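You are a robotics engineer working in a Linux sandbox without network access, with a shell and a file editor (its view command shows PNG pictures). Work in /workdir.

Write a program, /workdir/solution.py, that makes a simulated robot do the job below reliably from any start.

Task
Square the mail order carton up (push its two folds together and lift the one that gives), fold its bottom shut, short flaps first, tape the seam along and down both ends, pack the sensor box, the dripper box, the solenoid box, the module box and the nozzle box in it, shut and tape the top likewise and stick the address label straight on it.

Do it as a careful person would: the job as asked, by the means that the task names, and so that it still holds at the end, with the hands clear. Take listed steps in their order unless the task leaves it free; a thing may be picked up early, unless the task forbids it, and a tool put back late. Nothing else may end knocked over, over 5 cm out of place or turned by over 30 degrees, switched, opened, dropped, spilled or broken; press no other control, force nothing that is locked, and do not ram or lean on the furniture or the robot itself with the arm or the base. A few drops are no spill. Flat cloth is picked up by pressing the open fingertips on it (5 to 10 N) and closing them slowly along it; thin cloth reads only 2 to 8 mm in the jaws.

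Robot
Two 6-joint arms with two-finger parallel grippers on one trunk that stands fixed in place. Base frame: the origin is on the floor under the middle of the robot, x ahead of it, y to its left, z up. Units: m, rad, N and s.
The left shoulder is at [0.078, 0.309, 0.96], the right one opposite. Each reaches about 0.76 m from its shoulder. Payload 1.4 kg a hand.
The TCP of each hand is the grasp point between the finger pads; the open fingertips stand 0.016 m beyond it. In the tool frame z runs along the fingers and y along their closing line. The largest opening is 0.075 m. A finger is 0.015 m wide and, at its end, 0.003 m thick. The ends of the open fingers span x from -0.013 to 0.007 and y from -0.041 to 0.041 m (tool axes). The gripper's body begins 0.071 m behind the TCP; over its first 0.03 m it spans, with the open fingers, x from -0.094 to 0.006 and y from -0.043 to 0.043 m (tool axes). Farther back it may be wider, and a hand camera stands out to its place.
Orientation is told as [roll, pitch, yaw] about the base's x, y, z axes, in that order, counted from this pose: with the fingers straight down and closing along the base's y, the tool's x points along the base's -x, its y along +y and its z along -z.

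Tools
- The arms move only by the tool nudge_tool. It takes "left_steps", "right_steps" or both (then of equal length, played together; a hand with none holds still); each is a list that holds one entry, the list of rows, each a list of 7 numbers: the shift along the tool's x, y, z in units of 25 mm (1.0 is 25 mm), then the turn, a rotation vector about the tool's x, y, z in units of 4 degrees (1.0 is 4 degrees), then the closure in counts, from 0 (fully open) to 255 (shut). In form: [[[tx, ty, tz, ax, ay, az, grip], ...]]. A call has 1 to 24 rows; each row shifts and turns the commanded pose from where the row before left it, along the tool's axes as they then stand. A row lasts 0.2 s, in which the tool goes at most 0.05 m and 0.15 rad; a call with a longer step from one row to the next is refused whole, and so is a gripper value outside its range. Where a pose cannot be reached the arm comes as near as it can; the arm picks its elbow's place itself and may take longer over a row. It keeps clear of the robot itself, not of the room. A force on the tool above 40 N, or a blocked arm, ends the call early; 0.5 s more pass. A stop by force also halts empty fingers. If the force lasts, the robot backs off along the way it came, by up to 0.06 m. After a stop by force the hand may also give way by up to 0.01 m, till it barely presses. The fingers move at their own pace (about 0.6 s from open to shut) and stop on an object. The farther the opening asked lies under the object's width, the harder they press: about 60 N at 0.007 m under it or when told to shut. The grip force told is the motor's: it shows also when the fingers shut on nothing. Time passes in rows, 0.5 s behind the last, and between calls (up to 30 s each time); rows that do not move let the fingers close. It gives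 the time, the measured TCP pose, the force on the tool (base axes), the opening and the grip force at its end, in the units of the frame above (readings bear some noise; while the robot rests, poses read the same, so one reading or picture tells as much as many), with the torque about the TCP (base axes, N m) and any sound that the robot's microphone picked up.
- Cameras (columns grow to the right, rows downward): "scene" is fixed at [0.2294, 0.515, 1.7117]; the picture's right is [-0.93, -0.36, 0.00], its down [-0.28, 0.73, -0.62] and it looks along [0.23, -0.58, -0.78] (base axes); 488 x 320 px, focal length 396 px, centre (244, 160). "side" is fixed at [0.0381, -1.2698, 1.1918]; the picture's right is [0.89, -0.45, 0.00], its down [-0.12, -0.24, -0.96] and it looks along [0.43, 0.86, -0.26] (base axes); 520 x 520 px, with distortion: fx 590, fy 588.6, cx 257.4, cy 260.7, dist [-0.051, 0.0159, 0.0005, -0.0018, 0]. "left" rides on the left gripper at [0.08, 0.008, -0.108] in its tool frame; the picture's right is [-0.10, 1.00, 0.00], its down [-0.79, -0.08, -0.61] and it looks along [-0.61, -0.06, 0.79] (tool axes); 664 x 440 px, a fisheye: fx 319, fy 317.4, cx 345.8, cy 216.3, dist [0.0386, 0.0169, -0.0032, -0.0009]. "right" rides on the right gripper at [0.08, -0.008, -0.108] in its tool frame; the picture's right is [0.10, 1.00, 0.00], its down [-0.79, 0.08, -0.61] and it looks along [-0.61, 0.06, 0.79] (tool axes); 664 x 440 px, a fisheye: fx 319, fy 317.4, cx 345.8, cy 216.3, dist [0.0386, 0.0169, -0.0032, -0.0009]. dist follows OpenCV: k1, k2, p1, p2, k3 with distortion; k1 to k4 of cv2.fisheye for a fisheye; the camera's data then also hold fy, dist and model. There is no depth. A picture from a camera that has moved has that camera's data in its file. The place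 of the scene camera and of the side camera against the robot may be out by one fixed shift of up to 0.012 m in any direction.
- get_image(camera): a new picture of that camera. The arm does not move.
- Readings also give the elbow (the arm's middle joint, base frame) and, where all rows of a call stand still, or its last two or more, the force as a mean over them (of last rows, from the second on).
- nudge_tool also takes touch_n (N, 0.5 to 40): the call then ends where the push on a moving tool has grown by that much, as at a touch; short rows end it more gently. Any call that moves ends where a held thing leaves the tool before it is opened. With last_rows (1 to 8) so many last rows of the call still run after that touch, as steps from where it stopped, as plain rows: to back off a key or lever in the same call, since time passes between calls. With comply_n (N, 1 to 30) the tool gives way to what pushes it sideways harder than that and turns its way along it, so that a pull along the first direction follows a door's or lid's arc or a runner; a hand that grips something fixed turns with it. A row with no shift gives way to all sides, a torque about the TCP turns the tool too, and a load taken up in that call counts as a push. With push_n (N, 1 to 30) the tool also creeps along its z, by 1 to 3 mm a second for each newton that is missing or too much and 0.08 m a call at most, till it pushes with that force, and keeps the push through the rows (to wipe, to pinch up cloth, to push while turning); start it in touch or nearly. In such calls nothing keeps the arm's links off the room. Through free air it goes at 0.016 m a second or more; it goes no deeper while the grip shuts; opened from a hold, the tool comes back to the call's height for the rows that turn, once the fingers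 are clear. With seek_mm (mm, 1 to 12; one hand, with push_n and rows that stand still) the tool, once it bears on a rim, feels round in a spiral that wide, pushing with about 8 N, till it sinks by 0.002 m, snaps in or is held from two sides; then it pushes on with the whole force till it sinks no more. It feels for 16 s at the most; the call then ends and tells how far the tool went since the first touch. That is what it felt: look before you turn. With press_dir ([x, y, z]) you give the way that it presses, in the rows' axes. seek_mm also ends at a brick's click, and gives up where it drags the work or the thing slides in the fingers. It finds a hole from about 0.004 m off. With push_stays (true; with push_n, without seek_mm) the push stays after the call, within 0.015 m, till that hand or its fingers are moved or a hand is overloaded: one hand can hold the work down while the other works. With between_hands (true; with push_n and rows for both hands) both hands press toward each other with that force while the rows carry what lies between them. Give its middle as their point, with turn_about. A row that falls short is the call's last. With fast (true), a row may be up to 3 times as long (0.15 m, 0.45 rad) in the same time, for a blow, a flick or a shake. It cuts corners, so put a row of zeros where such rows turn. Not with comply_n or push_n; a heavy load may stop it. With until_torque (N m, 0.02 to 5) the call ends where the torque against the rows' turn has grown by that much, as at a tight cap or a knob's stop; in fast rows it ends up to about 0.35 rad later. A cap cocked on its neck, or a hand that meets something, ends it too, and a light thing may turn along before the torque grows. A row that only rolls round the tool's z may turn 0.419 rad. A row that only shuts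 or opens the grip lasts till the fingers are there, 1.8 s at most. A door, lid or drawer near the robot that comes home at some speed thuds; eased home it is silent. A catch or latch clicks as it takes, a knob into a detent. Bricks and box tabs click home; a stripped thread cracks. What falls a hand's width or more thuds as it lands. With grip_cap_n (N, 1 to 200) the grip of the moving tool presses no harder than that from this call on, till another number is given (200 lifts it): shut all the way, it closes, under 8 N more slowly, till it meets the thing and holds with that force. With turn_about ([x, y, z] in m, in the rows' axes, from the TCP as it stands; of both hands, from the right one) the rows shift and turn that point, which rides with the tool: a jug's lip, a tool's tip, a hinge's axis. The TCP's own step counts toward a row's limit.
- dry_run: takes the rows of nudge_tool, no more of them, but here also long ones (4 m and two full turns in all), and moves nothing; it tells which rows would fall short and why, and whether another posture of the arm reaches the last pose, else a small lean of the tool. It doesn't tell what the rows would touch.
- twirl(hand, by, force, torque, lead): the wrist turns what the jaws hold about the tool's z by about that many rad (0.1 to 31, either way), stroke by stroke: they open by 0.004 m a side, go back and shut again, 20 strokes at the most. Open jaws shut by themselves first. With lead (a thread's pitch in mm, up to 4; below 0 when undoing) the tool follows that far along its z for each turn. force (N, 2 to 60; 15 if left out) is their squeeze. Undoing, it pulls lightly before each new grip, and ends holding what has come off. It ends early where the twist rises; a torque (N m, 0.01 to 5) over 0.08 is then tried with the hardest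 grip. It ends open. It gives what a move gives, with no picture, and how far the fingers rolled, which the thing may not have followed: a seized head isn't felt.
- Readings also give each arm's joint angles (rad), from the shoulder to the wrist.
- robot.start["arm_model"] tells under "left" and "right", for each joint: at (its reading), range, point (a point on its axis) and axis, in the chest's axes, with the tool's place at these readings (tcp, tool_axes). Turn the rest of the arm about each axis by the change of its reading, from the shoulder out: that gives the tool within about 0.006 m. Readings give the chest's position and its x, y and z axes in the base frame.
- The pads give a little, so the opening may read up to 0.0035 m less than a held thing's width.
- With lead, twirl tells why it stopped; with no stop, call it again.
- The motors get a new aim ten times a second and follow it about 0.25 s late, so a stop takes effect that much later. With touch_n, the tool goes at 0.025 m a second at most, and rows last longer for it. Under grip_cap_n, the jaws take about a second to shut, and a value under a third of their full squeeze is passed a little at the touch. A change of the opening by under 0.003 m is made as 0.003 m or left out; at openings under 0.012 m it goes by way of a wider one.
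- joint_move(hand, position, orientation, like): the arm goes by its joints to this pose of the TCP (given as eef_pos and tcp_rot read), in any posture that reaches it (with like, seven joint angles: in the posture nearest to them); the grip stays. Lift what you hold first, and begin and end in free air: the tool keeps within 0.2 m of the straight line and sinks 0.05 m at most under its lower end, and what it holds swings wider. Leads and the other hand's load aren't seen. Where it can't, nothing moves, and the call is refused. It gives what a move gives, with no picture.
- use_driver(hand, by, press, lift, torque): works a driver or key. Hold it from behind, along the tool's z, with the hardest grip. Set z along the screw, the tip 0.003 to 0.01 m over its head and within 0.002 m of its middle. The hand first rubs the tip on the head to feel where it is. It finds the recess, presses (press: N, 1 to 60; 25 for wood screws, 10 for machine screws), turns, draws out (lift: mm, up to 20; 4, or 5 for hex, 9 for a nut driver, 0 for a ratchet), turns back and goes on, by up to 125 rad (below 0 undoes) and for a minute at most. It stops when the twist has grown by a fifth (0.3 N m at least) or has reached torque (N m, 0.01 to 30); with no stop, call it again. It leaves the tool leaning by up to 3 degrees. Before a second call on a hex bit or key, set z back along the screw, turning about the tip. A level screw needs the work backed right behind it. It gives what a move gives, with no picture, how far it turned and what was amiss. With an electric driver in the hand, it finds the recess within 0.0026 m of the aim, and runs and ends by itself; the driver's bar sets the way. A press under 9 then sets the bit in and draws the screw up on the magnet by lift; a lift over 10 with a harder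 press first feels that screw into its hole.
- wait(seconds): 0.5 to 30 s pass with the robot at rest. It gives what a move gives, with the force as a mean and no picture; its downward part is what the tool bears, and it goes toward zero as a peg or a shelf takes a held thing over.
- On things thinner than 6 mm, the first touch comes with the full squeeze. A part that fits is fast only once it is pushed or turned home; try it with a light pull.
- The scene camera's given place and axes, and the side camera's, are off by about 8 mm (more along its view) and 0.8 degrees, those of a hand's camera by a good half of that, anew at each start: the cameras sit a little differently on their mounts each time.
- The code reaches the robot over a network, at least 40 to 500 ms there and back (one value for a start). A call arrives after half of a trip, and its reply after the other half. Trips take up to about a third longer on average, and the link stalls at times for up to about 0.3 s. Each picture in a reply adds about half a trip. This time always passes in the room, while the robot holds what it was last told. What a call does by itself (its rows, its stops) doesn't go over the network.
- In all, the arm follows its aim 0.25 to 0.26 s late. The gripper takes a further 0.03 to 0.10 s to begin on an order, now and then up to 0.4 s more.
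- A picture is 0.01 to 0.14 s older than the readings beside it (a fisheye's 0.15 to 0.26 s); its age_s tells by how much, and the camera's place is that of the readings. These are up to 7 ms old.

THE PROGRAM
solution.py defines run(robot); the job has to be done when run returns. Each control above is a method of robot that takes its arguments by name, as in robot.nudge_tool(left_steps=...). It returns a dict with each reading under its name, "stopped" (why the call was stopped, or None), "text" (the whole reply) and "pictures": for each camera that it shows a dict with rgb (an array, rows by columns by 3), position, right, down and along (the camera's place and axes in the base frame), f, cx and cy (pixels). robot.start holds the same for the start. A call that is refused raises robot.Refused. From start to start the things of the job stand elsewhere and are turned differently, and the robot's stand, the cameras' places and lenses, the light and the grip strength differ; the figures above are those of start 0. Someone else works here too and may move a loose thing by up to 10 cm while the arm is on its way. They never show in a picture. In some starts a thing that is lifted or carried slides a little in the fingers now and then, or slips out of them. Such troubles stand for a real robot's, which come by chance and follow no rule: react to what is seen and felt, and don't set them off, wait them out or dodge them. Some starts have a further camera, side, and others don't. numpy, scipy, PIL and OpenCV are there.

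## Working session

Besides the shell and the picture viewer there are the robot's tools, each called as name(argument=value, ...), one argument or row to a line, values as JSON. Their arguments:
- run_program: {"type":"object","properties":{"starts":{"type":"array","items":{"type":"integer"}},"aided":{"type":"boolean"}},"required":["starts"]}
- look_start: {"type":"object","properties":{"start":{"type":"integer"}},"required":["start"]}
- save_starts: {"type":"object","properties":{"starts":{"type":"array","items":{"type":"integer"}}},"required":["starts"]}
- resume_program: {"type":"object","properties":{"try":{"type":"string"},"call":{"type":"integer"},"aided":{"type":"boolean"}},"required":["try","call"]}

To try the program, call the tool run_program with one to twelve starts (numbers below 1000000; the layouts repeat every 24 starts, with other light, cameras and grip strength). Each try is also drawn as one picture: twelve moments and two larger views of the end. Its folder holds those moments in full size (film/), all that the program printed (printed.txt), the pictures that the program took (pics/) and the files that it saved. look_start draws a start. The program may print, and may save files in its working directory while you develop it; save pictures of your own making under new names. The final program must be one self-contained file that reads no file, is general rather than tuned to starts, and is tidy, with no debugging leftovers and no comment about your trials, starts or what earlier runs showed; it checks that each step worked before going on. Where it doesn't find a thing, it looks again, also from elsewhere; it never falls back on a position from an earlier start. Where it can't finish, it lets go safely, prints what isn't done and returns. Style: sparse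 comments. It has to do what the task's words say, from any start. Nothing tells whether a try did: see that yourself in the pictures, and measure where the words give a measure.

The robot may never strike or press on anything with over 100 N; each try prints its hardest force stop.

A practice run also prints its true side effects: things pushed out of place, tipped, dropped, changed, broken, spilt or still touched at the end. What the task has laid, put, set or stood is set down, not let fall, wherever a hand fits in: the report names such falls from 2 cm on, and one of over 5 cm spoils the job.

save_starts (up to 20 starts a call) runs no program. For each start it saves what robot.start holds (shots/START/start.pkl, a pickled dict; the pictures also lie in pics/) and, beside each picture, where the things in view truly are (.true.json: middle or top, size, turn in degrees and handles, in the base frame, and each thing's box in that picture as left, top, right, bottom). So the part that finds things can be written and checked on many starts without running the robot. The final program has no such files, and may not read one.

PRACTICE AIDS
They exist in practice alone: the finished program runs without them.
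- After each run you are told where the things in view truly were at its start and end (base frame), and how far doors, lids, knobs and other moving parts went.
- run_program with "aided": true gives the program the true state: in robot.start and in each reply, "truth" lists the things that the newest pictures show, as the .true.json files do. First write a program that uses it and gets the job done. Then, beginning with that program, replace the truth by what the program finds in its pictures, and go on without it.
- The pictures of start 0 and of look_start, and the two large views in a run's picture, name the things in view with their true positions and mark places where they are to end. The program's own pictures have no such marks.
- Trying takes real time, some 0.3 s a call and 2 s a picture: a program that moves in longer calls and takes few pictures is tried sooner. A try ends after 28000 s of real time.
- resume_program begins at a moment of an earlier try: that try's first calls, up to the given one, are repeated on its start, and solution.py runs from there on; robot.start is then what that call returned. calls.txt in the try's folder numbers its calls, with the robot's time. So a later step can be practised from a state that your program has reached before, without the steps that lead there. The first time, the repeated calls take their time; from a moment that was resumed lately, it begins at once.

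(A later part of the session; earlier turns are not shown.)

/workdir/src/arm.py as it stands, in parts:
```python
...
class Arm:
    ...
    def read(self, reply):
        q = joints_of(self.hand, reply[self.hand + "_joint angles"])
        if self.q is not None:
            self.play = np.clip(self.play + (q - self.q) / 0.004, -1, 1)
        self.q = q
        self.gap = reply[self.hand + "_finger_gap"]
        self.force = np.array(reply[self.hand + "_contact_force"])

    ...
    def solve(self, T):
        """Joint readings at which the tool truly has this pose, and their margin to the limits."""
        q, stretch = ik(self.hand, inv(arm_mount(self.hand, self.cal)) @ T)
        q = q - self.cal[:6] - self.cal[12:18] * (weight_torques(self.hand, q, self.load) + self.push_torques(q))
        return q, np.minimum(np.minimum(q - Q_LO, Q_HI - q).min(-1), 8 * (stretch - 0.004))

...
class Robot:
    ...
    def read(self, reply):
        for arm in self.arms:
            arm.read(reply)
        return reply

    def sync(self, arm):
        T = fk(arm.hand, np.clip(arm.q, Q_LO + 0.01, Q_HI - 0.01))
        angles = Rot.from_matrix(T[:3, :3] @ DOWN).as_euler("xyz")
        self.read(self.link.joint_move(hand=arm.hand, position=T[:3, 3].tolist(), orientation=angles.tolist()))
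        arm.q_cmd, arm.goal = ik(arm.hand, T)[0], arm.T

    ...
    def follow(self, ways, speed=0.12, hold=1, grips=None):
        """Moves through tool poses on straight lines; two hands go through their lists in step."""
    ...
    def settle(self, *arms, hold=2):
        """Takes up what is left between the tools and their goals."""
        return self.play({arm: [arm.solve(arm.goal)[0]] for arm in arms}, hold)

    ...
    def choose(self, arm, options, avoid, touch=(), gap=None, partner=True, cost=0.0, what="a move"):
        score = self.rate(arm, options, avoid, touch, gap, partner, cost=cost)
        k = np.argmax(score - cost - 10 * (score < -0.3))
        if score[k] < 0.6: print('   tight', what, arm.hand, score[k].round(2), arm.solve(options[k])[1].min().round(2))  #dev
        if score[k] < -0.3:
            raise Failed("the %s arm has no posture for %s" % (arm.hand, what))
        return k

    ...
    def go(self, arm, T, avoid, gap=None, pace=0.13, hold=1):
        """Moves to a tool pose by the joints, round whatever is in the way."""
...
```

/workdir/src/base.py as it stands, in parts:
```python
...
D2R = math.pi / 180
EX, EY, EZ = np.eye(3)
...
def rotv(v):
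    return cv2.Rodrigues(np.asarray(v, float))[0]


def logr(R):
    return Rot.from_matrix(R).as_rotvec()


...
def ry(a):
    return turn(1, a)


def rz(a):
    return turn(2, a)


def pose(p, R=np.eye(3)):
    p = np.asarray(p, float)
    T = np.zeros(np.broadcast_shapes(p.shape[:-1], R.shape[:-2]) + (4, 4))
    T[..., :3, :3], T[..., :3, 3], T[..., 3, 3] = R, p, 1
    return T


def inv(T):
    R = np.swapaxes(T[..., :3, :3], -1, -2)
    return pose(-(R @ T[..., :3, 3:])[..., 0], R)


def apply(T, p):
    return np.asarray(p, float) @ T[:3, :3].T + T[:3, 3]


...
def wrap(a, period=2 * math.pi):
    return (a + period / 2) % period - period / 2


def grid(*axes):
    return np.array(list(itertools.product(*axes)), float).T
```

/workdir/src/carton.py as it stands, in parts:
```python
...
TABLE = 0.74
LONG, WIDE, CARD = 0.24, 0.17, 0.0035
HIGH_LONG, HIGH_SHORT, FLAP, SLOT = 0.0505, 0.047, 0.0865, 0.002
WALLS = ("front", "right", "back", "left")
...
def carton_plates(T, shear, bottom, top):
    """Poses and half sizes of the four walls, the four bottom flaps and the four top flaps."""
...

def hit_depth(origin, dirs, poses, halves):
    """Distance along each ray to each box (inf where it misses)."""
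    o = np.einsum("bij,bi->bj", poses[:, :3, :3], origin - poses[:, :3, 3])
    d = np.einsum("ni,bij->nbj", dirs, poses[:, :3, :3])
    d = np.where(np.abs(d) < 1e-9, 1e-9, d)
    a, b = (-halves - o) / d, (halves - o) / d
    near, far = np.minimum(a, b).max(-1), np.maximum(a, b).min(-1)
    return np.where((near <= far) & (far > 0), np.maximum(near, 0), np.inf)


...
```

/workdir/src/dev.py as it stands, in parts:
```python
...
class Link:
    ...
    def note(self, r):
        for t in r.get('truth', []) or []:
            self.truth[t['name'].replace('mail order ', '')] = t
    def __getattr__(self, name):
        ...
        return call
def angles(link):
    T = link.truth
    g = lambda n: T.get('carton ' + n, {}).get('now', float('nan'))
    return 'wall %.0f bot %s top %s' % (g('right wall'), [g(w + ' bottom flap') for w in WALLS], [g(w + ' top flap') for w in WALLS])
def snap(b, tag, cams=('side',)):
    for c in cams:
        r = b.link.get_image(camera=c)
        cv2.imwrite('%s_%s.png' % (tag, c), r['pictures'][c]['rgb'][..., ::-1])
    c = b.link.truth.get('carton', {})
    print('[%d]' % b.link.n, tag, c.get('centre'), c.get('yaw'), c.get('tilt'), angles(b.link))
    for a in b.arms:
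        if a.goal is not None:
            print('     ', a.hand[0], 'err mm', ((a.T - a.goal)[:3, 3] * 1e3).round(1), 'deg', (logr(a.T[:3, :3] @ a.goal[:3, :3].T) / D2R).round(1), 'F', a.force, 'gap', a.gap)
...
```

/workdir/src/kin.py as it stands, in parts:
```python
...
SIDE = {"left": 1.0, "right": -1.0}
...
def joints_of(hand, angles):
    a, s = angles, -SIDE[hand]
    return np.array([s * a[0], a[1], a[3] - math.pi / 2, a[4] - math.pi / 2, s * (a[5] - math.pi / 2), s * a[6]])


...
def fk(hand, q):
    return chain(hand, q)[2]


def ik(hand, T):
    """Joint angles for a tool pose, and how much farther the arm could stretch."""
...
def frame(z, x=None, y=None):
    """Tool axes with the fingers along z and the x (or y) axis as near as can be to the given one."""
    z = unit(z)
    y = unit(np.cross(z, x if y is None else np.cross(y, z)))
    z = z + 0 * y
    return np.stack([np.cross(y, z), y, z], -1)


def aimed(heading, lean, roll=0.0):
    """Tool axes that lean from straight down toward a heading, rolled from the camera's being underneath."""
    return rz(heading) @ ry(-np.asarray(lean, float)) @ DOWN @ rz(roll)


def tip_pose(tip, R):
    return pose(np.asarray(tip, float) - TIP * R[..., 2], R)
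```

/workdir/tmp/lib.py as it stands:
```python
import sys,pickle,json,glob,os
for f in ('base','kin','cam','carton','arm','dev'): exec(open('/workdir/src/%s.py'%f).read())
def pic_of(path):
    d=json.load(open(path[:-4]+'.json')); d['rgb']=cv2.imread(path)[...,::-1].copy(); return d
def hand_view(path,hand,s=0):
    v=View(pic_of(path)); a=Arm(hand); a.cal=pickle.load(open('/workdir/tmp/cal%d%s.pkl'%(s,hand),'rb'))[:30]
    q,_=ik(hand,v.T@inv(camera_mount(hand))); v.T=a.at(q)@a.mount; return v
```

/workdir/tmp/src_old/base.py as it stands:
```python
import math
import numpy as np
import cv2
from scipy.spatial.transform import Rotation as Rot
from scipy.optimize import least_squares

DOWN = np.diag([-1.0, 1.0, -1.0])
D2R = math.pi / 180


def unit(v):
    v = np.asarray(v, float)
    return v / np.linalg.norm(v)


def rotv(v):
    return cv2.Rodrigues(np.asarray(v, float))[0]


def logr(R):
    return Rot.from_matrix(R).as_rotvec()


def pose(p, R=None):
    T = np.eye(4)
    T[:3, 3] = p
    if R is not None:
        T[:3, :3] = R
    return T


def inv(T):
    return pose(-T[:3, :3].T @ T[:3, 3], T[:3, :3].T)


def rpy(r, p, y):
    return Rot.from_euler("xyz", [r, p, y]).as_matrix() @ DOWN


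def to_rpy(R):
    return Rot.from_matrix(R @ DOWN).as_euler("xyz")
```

```bash
cd /workdir && python3 - <<'EOF'
s=open('src/carton.py').read()
if 'class Carton' not in s:
    s=s.replace("def hit_depth(",'''class Carton:
    """Its frame lies in the front wall: x runs from bottom to top, y along the seams, z toward the back wall."""

    def __init__(self, T, shear=2 * D2R, flaps=np.zeros((2, 4))):
        self.T, self.shear, self.flaps = T, shear, np.array(flaps, float)

    def but(self, **changes):
        return Carton(**{"T": self.T, "shear": self.shear, "flaps": self.flaps, **changes})

    def plates(self):
        return carton_plates(self.T, self.shear, *self.flaps)

    def boxes(self, without=()):
        return [box for i, box in enumerate(zip(*self.plates())) if i not in without]

    @property
    def middle(self):
        return self.T @ pose([0, -WIDE / 2 * math.cos(self.shear), CARD / 2 + WIDE / 2 * math.sin(self.shear)])

    def moved(self, M):
        self.T = M @ self.T


def hit_depth(''')
open('src/carton.py','w').write(s)
EOF
cat > src/aid.py <<'EOF'


class Aided:
    """true state in place of pictures"""
    def aid_start(self):
        T = self.link.truth
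        c = T['carton']
        self.carton = Carton(pose([*c['centre'][:2], TABLE + CARD / 2], rz((c['yaw'] + 90) * D2R)))
        self.edge = 0.345
        self.things = {}
        for n, t in T.items():
            if n.endswith(' box'):
                self.things[n] = (pose(t['centre'], rz(t['yaw'] * D2R)), np.array(t['size']) / 2)
        l = T['address label']; P = pose(l['centre'], rz((l['yaw'] + 90) * D2R))
        self.things['feeder'] = (P @ pose([0.015, 0, -0.0375]), np.array([0.072, 0.06, 0.0375]))
        self.gun = pose([0.564, -0.616, 0.769], rz(10 * D2R))
        self.things['board'] = (pose([0.93, -0.3, 0.9]), np.array([0.08, 0.26, 0.2]))
    def see_carton(self, tag='', cams=('scene', 'side')):
        seen = {}
        for cam in cams:
            r = self.link.get_image(camera=cam)
            if tag: cv2.imwrite('%s_%s.png' % (tag, cam), r['pictures'][cam]['rgb'][..., ::-1])
            seen.update({t['name'].replace('mail order ', ''): t for t in r['truth']})
        c = self.carton
        for n, t in seen.items():
            w = n.split()
            if w[0] != 'carton' or 'now' not in t: continue
            if w[2] == 'wall': c.shear = (180 - t['now'] if w[1] == 'back' else t['now']) * D2R
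            else: c.flaps[int(w[2] == 'top'), WALLS.index(w[1])] = t['now'] * D2R
        idx, P = [0], [seen['carton']['centre']]
        for n, t in seen.items():
            w = n.split()
            if w[0] == 'carton' and 'now' in t:
                idx.append(WALLS.index(w[1]) + {'wall': 0, 'bottom': 4, 'top': 8}[w[2]]); P.append(t['centre'])
        loc = c.but(T=np.eye(4)).plates()[0][idx, :3, 3]; P = np.array(P)
        R = Rot.align_vectors(P - P.mean(0), loc - loc.mean(0))[0].as_matrix()
        c.T = pose(P.mean(0) - R @ loc.mean(0), R)
        m = c.middle
        print('[%d] %s mid %s X %s Y %s shear %.0f flaps %s %s' % (self.link.n, tag, m[:3, 3], m[:3, 0].round(2), m[:3, 1].round(2), c.shear / D2R, *(c.flaps / D2R).round().astype(int)))
        return c
EOF
cat > src/job.py <<'EOF'


# ---------------------------------------------------------------- the job
GUN_PARTS = [([0.04, 0.007, 0], [0.052, 0.052, 0.029]), ([-0.09, -0.017, 0], [0.064, 0.012, 0.017]),
             ([0.125, -0.038, 0], [0.03, 0.025, 0.027])]


class Job(Robot, Aided):
    def fixed(self, without=()):
        """Boxes that stand for all on the table but the carton."""
        boxes = [(pose([self.edge + 0.5, -0.1, TABLE - 0.03]), np.array([0.5, 1.0, 0.03]))]
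        if "gun" not in without:
            boxes += [(self.gun @ pose(p), np.array(half)) for p, half in GUN_PARTS]
        return boxes + [box for name, box in self.things.items() if name not in without]

    def everything(self, without=()):
        return self.fixed(without) + self.carton.boxes()

    def reach(self, arm, T, gap=None, without=(), hold=1):
        return self.go(arm, T, self.everything(without), gap, hold=hold)

    def square(self):
        L, R, c = self.left, self.right, self.carton
        C, yaw = c.T, math.atan2(c.T[1, 0], c.T[0, 0])
        table, *rest = self.fixed()
        rim = np.array([-HIGH_LONG - FLAP, -0.025, CARD / 2])
        tips = apply(C, rim + [[-0.035, 0, 0.05], [-0.02, 0, 0.016], [0.010, 0, 0]])
        heading, lean, roll = grid(np.arange(-60, 21, 10), np.arange(35, 66, 5), np.arange(-120, 121, 15)) * D2R
        A = aimed(yaw + heading, lean, roll)
        options = tip_pose(tips, A[:, None])
        opened = [box for a in (40, 90, 125) for box in c.but(shear=a * D2R).boxes(without=(0, 4, 8, 9, 10, 11))]
        pin = options[self.choose(L, options, rest, [table] + opened, 0, False, what="holding the lower layer",
                                  cost=np.abs(A[:, 2, 0]) + 0.3 * np.abs(heading) + np.abs(lean - 0.95))]

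        def on_wall(angle, radius, off):
            a = angle * D2R
            return apply(C, [-0.02, -LONG / 2 - radius * math.cos(a) - off * math.sin(a),
                             CARD / 2 + radius * math.sin(a) - off * math.cos(a)])

        tips = [on_wall(2, 0.19, -0.05), on_wall(2, 0.188, 0.006), on_wall(2, 0.166, 0.008), on_wall(12, 0.164, 0.008),
                on_wall(25, 0.163, 0.009), on_wall(40, 0.158, 0.009), on_wall(55, 0.148, 0.007)]
        tips += [on_wall(a, 0.13, CARD) for a in (70, 85, 100, 113, 124, 108, 92)]
        heading, lean, roll = grid(np.arange(30, 101, 10), np.arange(30, 66, 5), np.arange(-120, 121, 15)) * D2R
        options = tip_pose(tips, aimed(yaw + heading, lean, roll)[:, None])
        arc = options[self.choose(R, options, rest, [table], 0, L.solve(pin[-1])[0], what="lifting the fold",
                                  cost=np.abs(np.sin(heading) * np.sin(lean) - 0.8))]
        self.reach(L, pin[0], 0)
        self.reach(R, arc[0], 0)
        self.follow({L: pin[1], R: arc[1]}, 0.06)
        self.follow({L: pin[2]}, 0.03)
        L.push = -9.0 * EZ
        self.settle(L)
        self.follow({R: arc[2:5]}, 0.04)
        self.see_carton('lifted')
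        self.follow({R: arc[5:]}, 0.08, hold=2)
        self.see_carton('square')
        L.push = None
        self.follow({L: pin[::-1]}, 0.08)

    def clamp_poses(self, arm, frames, half, avoid):
        """Tool poses that keep two fingertips on a side wall as the carton goes through these frames."""
        t = np.linspace(0, 1, len(frames))
        leans = np.arange(15, 56, 10)
        inward, about, a0, a1, a2 = grid((1, -1), np.arange(0, 41, 5) * D2R, *[leans * D2R] * 3)
        lean = np.outer(a0, np.maximum(1 - 2 * t, 0)) + np.outer(a1, 1 - np.abs(2 * t - 1)) + np.outer(a2, np.maximum(2 * t - 1, 0))
        normal, along = -arm.side * EY, ry(about)[:, None, :, 0]
        fingers = normal * np.cos(lean)[..., None] + along * np.sin(lean)[..., None]
        options = frames @ tip_pose([0, arm.side * half, 0], frame(fingers, x=inward[:, None, None] * normal))
        steep = lean.max(1) > np.where(inward > 0, 56, 36) * D2R
        cost = 20 * steep + 0.3 * (np.abs(a1 - a0) + np.abs(a2 - a1))
        return options[self.choose(arm, options, avoid, (), 0.06, False, cost, "turning the carton")]

    def tip_over(self, half, target):
        """Clamps the carton between the hands and gives it a quarter turn away from the robot."""
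        c = self.carton
        M = c.middle
        across = M[:3, np.abs(M[1, :3]).argmax()]
        yaw = wrap(math.atan2(across[1], across[0]) - math.pi / 2, math.pi)
        start = pose(M[:3, 3], rz(yaw))
        corners = np.vstack([apply(inv(start) @ P, h * grid(*[(-1, 1)] * 3).T) for P, h in c.but(shear=math.pi / 2).boxes()])
        frames = []
        for t, angle, lift in ((0, 0, 0), (0.1, 0, 0.015), (0.4, 12, 0.012), (0.7, 28, 0.012), (0.9, 45, 0.012), (1, 62, 0.012),
                               (1, 78, 0.012), (1, 90, 0.015), (1, 90, -0.002)):
            A = rz(yaw * (1 - t)) @ ry(angle * D2R)
            frames.append(pose([*(M[:2, 3] * (1 - t) + np.array(target) * t), TABLE + lift - (corners @ A[2]).min()], A))
        frames = np.array(frames)
        ways = {arm: self.clamp_poses(arm, frames, half, self.fixed()) for arm in self.arms}
        side = {arm: frames[:, :3, 1] * arm.side for arm in self.arms}
        return frames, ways, side

    def first_turn(self):
        L, R = self.arms
        frames, ways, side = self.tip_over(LONG / 2 + CARD, (0.45, -0.17))
        self.reach(L, pose(side[L][0] * 0.04) @ ways[L][0], 0.06)
        self.follow({L: pose(side[L][0] * 0.006) @ ways[L][0], R: pose(side[R][0] * 0.006) @ ways[R][0]}, 0.07, grips={R: 0.06})
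        self.see_carton('before')
        self.clamped(frames, ways, side)

    def clamped(self, frames, ways, side, force=7.0):
        for arm in self.arms:
            arm.push = -force * side[arm][0]
        self.follow({arm: ways[arm][0] for arm in self.arms}, 0.03, hold=2)
        self.see_carton('clamped')
        self.follow({arm: ways[arm][1:5] for arm in self.arms}, 0.08)
        self.see_carton('half')
        for arm in self.arms:
            arm.push = -force * side[arm][-1]
        self.follow({arm: ways[arm][5:-1] for arm in self.arms}, 0.08)
        self.see_carton('over')
        self.follow({arm: ways[arm][-1] for arm in self.arms}, 0.03, hold=2)
        self.see_carton('down')
        for arm in self.arms:
            arm.push = None
        self.follow({arm: pose(side[arm][-1] * 0.035) @ ways[arm][-1] for arm in self.arms}, 0.06)
        self.see_carton('free')
EOF
cat > mk.sh <<'EOF'
#!/bin/bash
cd /workdir; cat src/base.py src/kin.py src/cam.py src/carton.py src/arm.py src/aid.py src/job.py src/dev.py $1 > solution.py; python3 -c "import solution"
EOF
python3 - <<'EOF'
s=open('/workdir/src/dev.py').read()
s=s[:s.index('def angles(link)')]
s+='''
def save(b, name):
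    d = {k: v for k, v in b.__dict__.items() if k != 'link'}
    pickle.dump((b.link.n, pack(d), b.link.truth), open('ck_%s.pkl' % name, 'wb'))
    print('checkpoint', name, 'call', b.link.n)
def pack(d):
    import io
    class P(pickle.Pickler):
        def reducer_override(self, o):
            if type(o).__name__ in ('Arm', 'Carton', 'View'): return (dict, ([('_cls', type(o).__name__)] + list(o.__dict__.items()),))
            return NotImplemented
    f = io.BytesIO(); P(f).dump(d); return f.getvalue()
def unpack(o, memo):
    if isinstance(o, dict) and '_cls' in o:
        if id(o) not in memo:
            x = memo[id(o)] = object.__new__(globals()[o['_cls']]); x.__dict__.update({k: unpack(v, memo) for k, v in o.items() if k != '_cls'})
        return memo[id(o)]
    if isinstance(o, dict): return {k: unpack(v, memo) for k, v in o.items()}
    if isinstance(o, (list, tuple)): return type(o)(unpack(v, memo) for v in o)
    return o
def load(robot, run, name):
    import glob
    n, d, truth = pickle.load(open(glob.glob('/workdir/runs/%03d_*/ck_%s.pkl' % (run, name))[0], 'rb'))
    b = Job.__new__(Job); b.__dict__.update(unpack(pickle.loads(d), {}))
    b.link = Link(robot, n); b.link.truth = {**truth, **b.link.truth}
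    return b
def fresh(robot, s=0):
    b = Job(Link(robot))
    for a in b.arms:
        a.cal = pickle.load(open('/workdir/tmp/cal%d%s.pkl' % (s, a.hand), 'rb'))[:30]
        b.sync(a)
    b.aid_start()
    return b
def pics(b,tag,cams=('side',)):
    for c in cams:
        r=b.link.get_image(camera=c); cv2.imwrite('%s_%s.png'%(tag,c),r['pictures'][c]['rgb'][...,::-1])
def errs(b):
    for a in b.arms:
        print('     ', a.hand[0], 'err mm', ((a.T - a.goal)[:3, 3] * 1e3).round(0), 'deg', (logr(a.T[:3, :3] @ a.goal[:3, :3].T) / D2R).round(0), 'F', a.force, 'gap', a.gap)
'''
open('/workdir/src/dev.py','w').write(s)
EOF
sed -i "s/for f in ('base','kin','cam','carton','arm','dev')/for f in ('base','kin','cam','carton','arm','aid','job','dev')/" tmp/lib.py
cat > exp9.py <<'EOF'
def run(robot):
    b=fresh(robot); L,R=b.arms
    b.square(); save(b,'sq')
    b.first_turn(); save(b,'up')
EOF
cat > tmp/fake.py <<'EOF'
# offline stand-in: ideal arms, truth follows the program's own belief
exec(open('/workdir/solution.py').read())
class Fake:
    class Refused(Exception): pass
    def __init__(self,s=0):
        self.start=pickle.load(open(f'/workdir/shots/{s}/start.pkl','rb'))
        self.start['truth']=sum((json.load(open(f))['things'] for f in glob.glob(f'/workdir/shots/{s}/pics/*.true.json')),[])
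        self.q={h:joints_of(h,self.start[h+'_joint angles']) for h in SIDE}; self.gap={h:0.075 for h in SIDE}; self.rows=0
    def reply(self):
        r={'stopped':None,'text':''}
        for h,q in self.q.items():
            s=-SIDE[h]; r[h+'_joint angles']=[s*q[0],q[1],0,q[2]+math.pi/2,q[3]+math.pi/2,s*q[4]+math.pi/2,s*q[5]]
            r[h+'_finger_gap']=self.gap[h]; r[h+'_contact_force']=[0,0,0]
        return r
    def joint_move(self,**k): return self.reply()
    def wait(self,**k): return self.reply()
    def nudge_tool(self,**k):
        for h in SIDE:
            if h+'_steps' in k:
                T=fk(h,self.q[h])
                for r in k[h+'_steps'][0]: T=T@pose(np.array(r[:3])*0.025,rotv(np.array(r[3:6])*4*D2R)); self.gap[h]=0.075*(1-r[6]/255)
                self.q[h]=ik(h,T)[0]; n=len(k[h+'_steps'][0])
        self.rows+=n
        return self.reply()
import json,glob
EOF
./mk.sh exp9.py; cat > tmp/t.py <<'EOF'
exec(open('/workdir/tmp/fake.py').read())
def see(self,tag='',cams=()):
    if tag=='square': self.carton.shear=math.pi/2
Job.see_carton=see
os.chdir('/workdir/tmp'); t=time.time(); f=Fake(); run(f); print(time.time()-t,f.rows)
EOF
python3 tmp/t.py
```

```text
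checkpoint sq call 12Traceback (most recent call last):
  File "/workdir/tmp/t.py", line 5, in <module>
    os.chdir('/workdir/tmp'); t=time.time(); f=Fake(); run(f); print(time.time()-t,f.rows)
                                                       ~~~^^^
  File "<string>", line 834, in run
  File "<string>", line 750, in first_turn
  File "<string>", line 676, in reach
  File "<string>", line 612, in go
  File "<string>", line 606, in route
Failed: the left arm finds no free way
```

```bash
cd /workdir; ls; wc -l src/*.py; cat mk.sh; cat exp9.py
```

```text
exp1.py
exp2.py
exp3.py
exp4.py
exp5.py
exp6.py
exp7.py
exp8.py
exp9.py
last.sh
mk.sh
mont.py
pics
runs
shots
solution.py
src
start0
tmp
   40 src/aid.py
  288 src/arm.py
   91 src/base.py
   59 src/cam.py
  110 src/carton.py
   59 src/dev.py
  115 src/job.py
   68 src/kin.py
  830 total
#!/bin/bash
cd /workdir; cat src/base.py src/kin.py src/cam.py src/carton.py src/arm.py src/aid.py src/job.py src/dev.py $1 > solution.py; python3 -c "import solution"
def run(robot):
    b=fresh(robot); L,R=b.arms
    b.square(); save(b,'sq')
    b.first_turn(); save(b,'up')
```

```bash
cd /workdir; cat src/base.py src/kin.py src/cam.py src/carton.py
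```

```text
import itertools
import math

import cv2
import numpy as np
from scipy.optimize import least_squares
from scipy.spatial.transform import Rotation as Rot

D2R = math.pi / 180
EX, EY, EZ = np.eye(3)
DOWN = np.diag([-1.0, 1.0, -1.0])


class Failed(Exception):
    pass


def norm(v):
    return np.linalg.norm(v, axis=-1)


def unit(v):
    v = np.asarray(v, float)
    return v / norm(v)[..., None]


def rotv(v):
    return cv2.Rodrigues(np.asarray(v, float))[0]


def logr(R):
    return Rot.from_matrix(R).as_rotvec()


def turn(axis, angle):
    angle = np.asarray(angle, float)
    R = np.zeros(angle.shape + (3, 3))
    i, j = (axis + 1) % 3, (axis + 2) % 3
    R[..., axis, axis] = 1
    R[..., i, i] = R[..., j, j] = np.cos(angle)
    R[..., j, i] = np.sin(angle)
    R[..., i, j] = -R[..., j, i]
    return R


def rx(a):
    return turn(0, a)


def ry(a):
    return turn(1, a)


def rz(a):
    return turn(2, a)


def pose(p, R=np.eye(3)):
    p = np.asarray(p, float)
    T = np.zeros(np.broadcast_shapes(p.shape[:-1], R.shape[:-2]) + (4, 4))
    T[..., :3, :3], T[..., :3, 3], T[..., 3, 3] = R, p, 1
    return T


def inv(T):
    R = np.swapaxes(T[..., :3, :3], -1, -2)
    return pose(-(R @ T[..., :3, 3:])[..., 0], R)


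def apply(T, p):
    return np.asarray(p, float) @ T[:3, :3].T + T[:3, 3]


def small(x):
    return pose(x[:3], rotv(x[3:6]))


def between(A, B, t):
    return pose(A[:3, 3] + (B[:3, 3] - A[:3, 3]) * t, A[:3, :3] @ rotv(logr(A[:3, :3].T @ B[:3, :3]) * t))


def apart(A, B):
    return norm(A[:3, 3] - B[:3, 3]), norm(logr(A[:3, :3].T @ B[:3, :3]))


def wrap(a, period=2 * math.pi):
    return (a + period / 2) % period - period / 2


def grid(*axes):
    return np.array(list(itertools.product(*axes)), float).T


# ---------------------------------------------------------------- kinematics
SIDE = {"left": 1.0, "right": -1.0}
UPPER, FORE, FORE_UP, WRIST, HAND, HAND_OFF, TIP = 0.264, 0.245, 0.06, 0.074, 0.1663, 0.044, 0.016
Q_LO = np.array([-2.5, -1.536, -1.30, -3.107, -1.536, -2.059])
Q_HI = np.array([2.5, 2.059, 1.484, -0.035, 1.536, 2.059])


def joints_of(hand, angles):
    a, s = angles, -SIDE[hand]
    return np.array([s * a[0], a[1], a[3] - math.pi / 2, a[4] - math.pi / 2, s * (a[5] - math.pi / 2), s * a[6]])


def chain(hand, q):
    """Points on the six joint axes, the axes, and the tool pose."""
    R0 = rz(q[..., 0])
    R1 = R0 @ ry(q[..., 1])
    R2 = R1 @ ry(q[..., 2])
    R3 = R2 @ ry(q[..., 3])
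    R = R3 @ rx(-q[..., 4]) @ rz(-q[..., 5]) @ DOWN
    p0 = np.array([0.06, 0.3 * SIDE[hand], 0.96]) + 0 * R0[..., 0]
    p1 = p0 + 0.02 * R0[..., 0]
    p2 = p1 + UPPER * R1[..., 2]
    p3 = p2 + FORE * R2[..., 0] + FORE_UP * R2[..., 2]
    p4 = p3 - WRIST * R3[..., 2]
    n = R0[..., 1]
    return (np.stack([p0, p1, p2, p3, p4, p4], -2), np.stack([R0[..., 2], n, n, n, -R3[..., 0], R[..., 2]], -2),
            pose(p4 + HAND * R[..., 2] + HAND_OFF * R[..., 0], R))


def fk(hand, q):
    return chain(hand, q)[2]


def ik(hand, T):
    """Joint angles for a tool pose, and how much farther the arm could stretch."""
    R = T[..., :3, :3]
    w = T[..., :3, 3] - HAND * R[..., 2] - HAND_OFF * R[..., 0] - [0.06, 0.3 * SIDE[hand], 0.96]
    q0 = np.arctan2(w[..., 1], w[..., 0])
    M = rz(-q0) @ R @ DOWN
    tilt = wrap(np.arctan2(M[..., 0, 2], M[..., 2, 2]) + 1) - 1
    q4 = np.arcsin(np.clip(M[..., 1, 2], -1, 1))
    q5 = -np.arctan2(M[..., 1, 0], M[..., 1, 1])
    r = np.hypot(w[..., 0], w[..., 1]) - 0.02 + WRIST * np.sin(tilt)
    z = w[..., 2] + WRIST * np.cos(tilt)
    fore, d = math.hypot(FORE, FORE_UP), np.hypot(r, z)
    bend = np.arccos(np.clip((d * d - UPPER ** 2 - fore ** 2) / (2 * UPPER * fore), -1, 1))
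    q1 = np.arctan2(r, z) - np.arctan2(fore * np.sin(bend), UPPER + fore * np.cos(bend))
    q2 = bend - math.atan2(FORE, FORE_UP)
    return np.stack([q0, q1, q2, tilt - q1 - q2, q4, q5], -1), UPPER + fore - d


def frame(z, x=None, y=None):
    """Tool axes with the fingers along z and the x (or y) axis as near as can be to the given one."""
    z = unit(z)
    y = unit(np.cross(z, x if y is None else np.cross(y, z)))
    z = z + 0 * y
    return np.stack([np.cross(y, z), y, z], -1)


def aimed(heading, lean, roll=0.0):
    """Tool axes that lean from straight down toward a heading, rolled from the camera's being underneath."""
    return rz(heading) @ ry(-np.asarray(lean, float)) @ DOWN @ rz(roll)


def tip_pose(tip, R):
    return pose(np.asarray(tip, float) - TIP * R[..., 2], R)


# ---------------------------------------------------------------- cameras
class View:
    """One picture with its camera model; T is the camera's pose (x right, y down, z along)."""

    def __init__(self, pic):
        self.rgb = pic["rgb"]
        self.h, self.w = self.rgb.shape[:2]
        self.f = np.array([pic["f"], pic.get("fy", pic["f"])], float)
        self.c = np.array([pic["cx"], pic["cy"]], float)
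        self.model = pic.get("model")
        self.dist = np.array(pic.get("dist", [0] * 5), float)
        u, _, vt = np.linalg.svd(np.array([pic["right"], pic["down"], pic["along"]], float).T)
        self.T = pose(pic["position"], u @ vt)

    def _bend(self, th):
        k, t2 = self.dist, th * th
        return th * (1 + t2 * (k[0] + t2 * (k[1] + t2 * (k[2] + t2 * k[3]))))

    def project(self, pts, T=None):
        T = self.T if T is None else T
        p = (np.asarray(pts, float) - T[:3, 3]) @ T[:3, :3]
        if self.model == "fisheye":
            r = np.hypot(p[..., 0], p[..., 1]) + 1e-12
            xy = p[..., :2] * (self._bend(np.minimum(np.arctan2(r, p[..., 2]), 1.7)) / r)[..., None]
        else:
            xy = p[..., :2] / np.maximum(p[..., 2:], 1e-3)
            r2 = np.minimum((xy ** 2).sum(-1, keepdims=True), 2.0)
            xy = xy * (1 + r2 * (self.dist[0] + r2 * self.dist[1]))
        return xy * self.f + self.c

    def rays(self, uv):
        xy = (np.asarray(uv, float) - self.c) / self.f
        if self.model == "fisheye":
            rd = np.linalg.norm(xy, axis=-1, keepdims=True) + 1e-12
            th = rd.copy()
            for _ in range(8):
                th = th * rd / self._bend(th)
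            d = np.concatenate([xy / rd * np.sin(th), np.cos(th)], -1)
        else:
            und = xy
            for _ in range(5):
                r2 = (und ** 2).sum(-1, keepdims=True)
                und = xy / (1 + r2 * (self.dist[0] + r2 * self.dist[1]))
            d = np.concatenate([und, np.ones_like(und[..., :1])], -1)
            d /= np.linalg.norm(d, axis=-1, keepdims=True)
        return d @ self.T[:3, :3].T

    def on_plane(self, uv, z):
        d = self.rays(uv)
        return self.T[:3, 3] + d * ((z - self.T[2, 3]) / np.minimum(d[..., 2:], -1e-3))

    def sample(self, img, uv, border=0):
        uv = np.asarray(uv, np.float32)
        flat = uv.reshape(-1, 2) if uv.ndim != 3 else None
        m = uv if flat is None else flat[None]
        out = cv2.remap(img, m[..., 0], m[..., 1], cv2.INTER_LINEAR, borderValue=(border,) * 3)
        return out if flat is None else out[0].reshape(uv.shape[:-1] + img.shape[2:])


# ---------------------------------------------------------------- the carton's shape
TABLE = 0.74
LONG, WIDE, CARD = 0.24, 0.17, 0.0035
HIGH_LONG, HIGH_SHORT, FLAP, SLOT = 0.0505, 0.047, 0.0865, 0.002
WALLS = ("front", "right", "back", "left")


def wall_frames(shear):
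    """Wall frames in the carton's frame: x from bottom to top, z inward, origin on the card's mid-plane."""
    c, s = math.cos(shear), math.sin(shear)
    corners = np.array([[0, LONG / 2, 0], [0, -LONG / 2, 0], [0, -LONG / 2 - WIDE * c, WIDE * s],
                        [0, LONG / 2 - WIDE * c, WIDE * s]]) + [0, 0, CARD / 2]
    frames = []
    for i, turn in enumerate((0, -shear, math.pi, math.pi - shear)):
        R = rx(turn)
        frames.append(pose((corners[i] + corners[(i + 1) % 4]) / 2 - R[:, 2] * CARD / 2, R))
    return frames


def carton_plates(T, shear, bottom, top):
    """Poses and half sizes of the four walls, the four bottom flaps and the four top flaps."""
    poses, halves = [None] * 12, [None] * 12
    for i, W in enumerate(wall_frames(shear)):
        W = T @ W
        high, half = (HIGH_SHORT, WIDE / 2) if i % 2 else (HIGH_LONG, LONG / 2)
        poses[i], halves[i] = W, (high, half, CARD / 2)
        for k, end, angle in ((4, -1, bottom[i]), (8, 1, top[i])):
            R = ry(-end * angle)
            poses[k + i] = W @ pose(np.array([end * high, 0, 0]) + end * FLAP / 2 * R[:, 0], R)
            halves[k + i] = (FLAP / 2, half - SLOT, CARD / 2)
    return np.array(poses), np.array(halves)


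class Carton:
    """Its frame lies in the front wall: x runs from bottom to top, y along the seams, z toward the back wall."""

    def __init__(self, T, shear=2 * D2R, flaps=np.zeros((2, 4))):
        self.T, self.shear, self.flaps = T, shear, np.array(flaps, float)

    def but(self, **changes):
        return Carton(**{"T": self.T, "shear": self.shear, "flaps": self.flaps, **changes})

    def plates(self):
        return carton_plates(self.T, self.shear, *self.flaps)

    def boxes(self, without=()):
        return [box for i, box in enumerate(zip(*self.plates())) if i not in without]

    @property
    def middle(self):
        return self.T @ pose([0, -WIDE / 2 * math.cos(self.shear), CARD / 2 + WIDE / 2 * math.sin(self.shear)])

    def moved(self, M):
        self.T = M @ self.T


def hit_depth(origin, dirs, poses, halves):
    """Distance along each ray to each box (inf where it misses)."""
    o = np.einsum("bij,bi->bj", poses[:, :3, :3], origin - poses[:, :3, 3])
    d = np.einsum("ni,bij->nbj", dirs, poses[:, :3, :3])
    d = np.where(np.abs(d) < 1e-9, 1e-9, d)
    a, b = (-halves - o) / d, (halves - o) / d
    near, far = np.minimum(a, b).max(-1), np.maximum(a, b).min(-1)
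    return np.where((near <= far) & (far > 0), np.maximum(near, 0), np.inf)


def edge_samples(halves, step):
    """Points along the boxes' edges: box index, place and direction in the box's frame."""
    idx, pts, dirs = [], [], []
    for b, h in enumerate(halves):
        for a in range(3):
            if h[a] < 0.005:
                continue
            n = max(2, int(2 * h[a] / step))
            for s1 in (-1, 1):
                for s2 in (-1, 1):
                    p = np.zeros((n, 3))
                    p[:, a] = (np.arange(n) + 0.5) / n * 2 - 1
                    p[:, (a + 1) % 3], p[:, (a + 2) % 3] = s1, s2
                    pts.append(p * h)
                    dirs.append(np.tile(np.eye(3)[a], (n, 1)))
                    idx += [b] * n
    return np.array(idx), np.vstack(pts), np.vstack(dirs)


def place(poses, idx, pts):
    return np.einsum("nij,nj->ni", poses[idx, :3, :3], pts) + poses[idx, :3, 3]


def outline(view, poses, halves, step=0.008):
    """Edge samples that lie on the boxes' silhouette in this view, with their outward picture normals."""
    idx, pts, dirs = edge_samples(halves, step)
    P = place(poses, idx, pts)
    uv = view.project(P)
    tan = view.project(place(poses, idx, pts + dirs * 0.002)) - uv
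    size = np.linalg.norm(tan, axis=1)
    keep = (uv[:, 0] > 6) & (uv[:, 0] < view.w - 7) & (uv[:, 1] > 6) & (uv[:, 1] < view.h - 7) & (size > 0.15)
    idx, pts, uv, tan = idx[keep], pts[keep], uv[keep], tan[keep] / size[keep, None]
    n = np.stack([-tan[:, 1], tan[:, 0]], 1)
    eye = view.T[:3, 3]

    def covered(off):
        return np.isfinite(hit_depth(eye, view.rays(uv + n * off), poses, halves)).any(1)

    plus, minus = covered(0.1) | covered(3.0), covered(-0.1) | covered(-3.0)
    keep = plus != minus
    n[plus] *= -1
    return idx[keep], pts[keep], uv[keep], n[keep]
```

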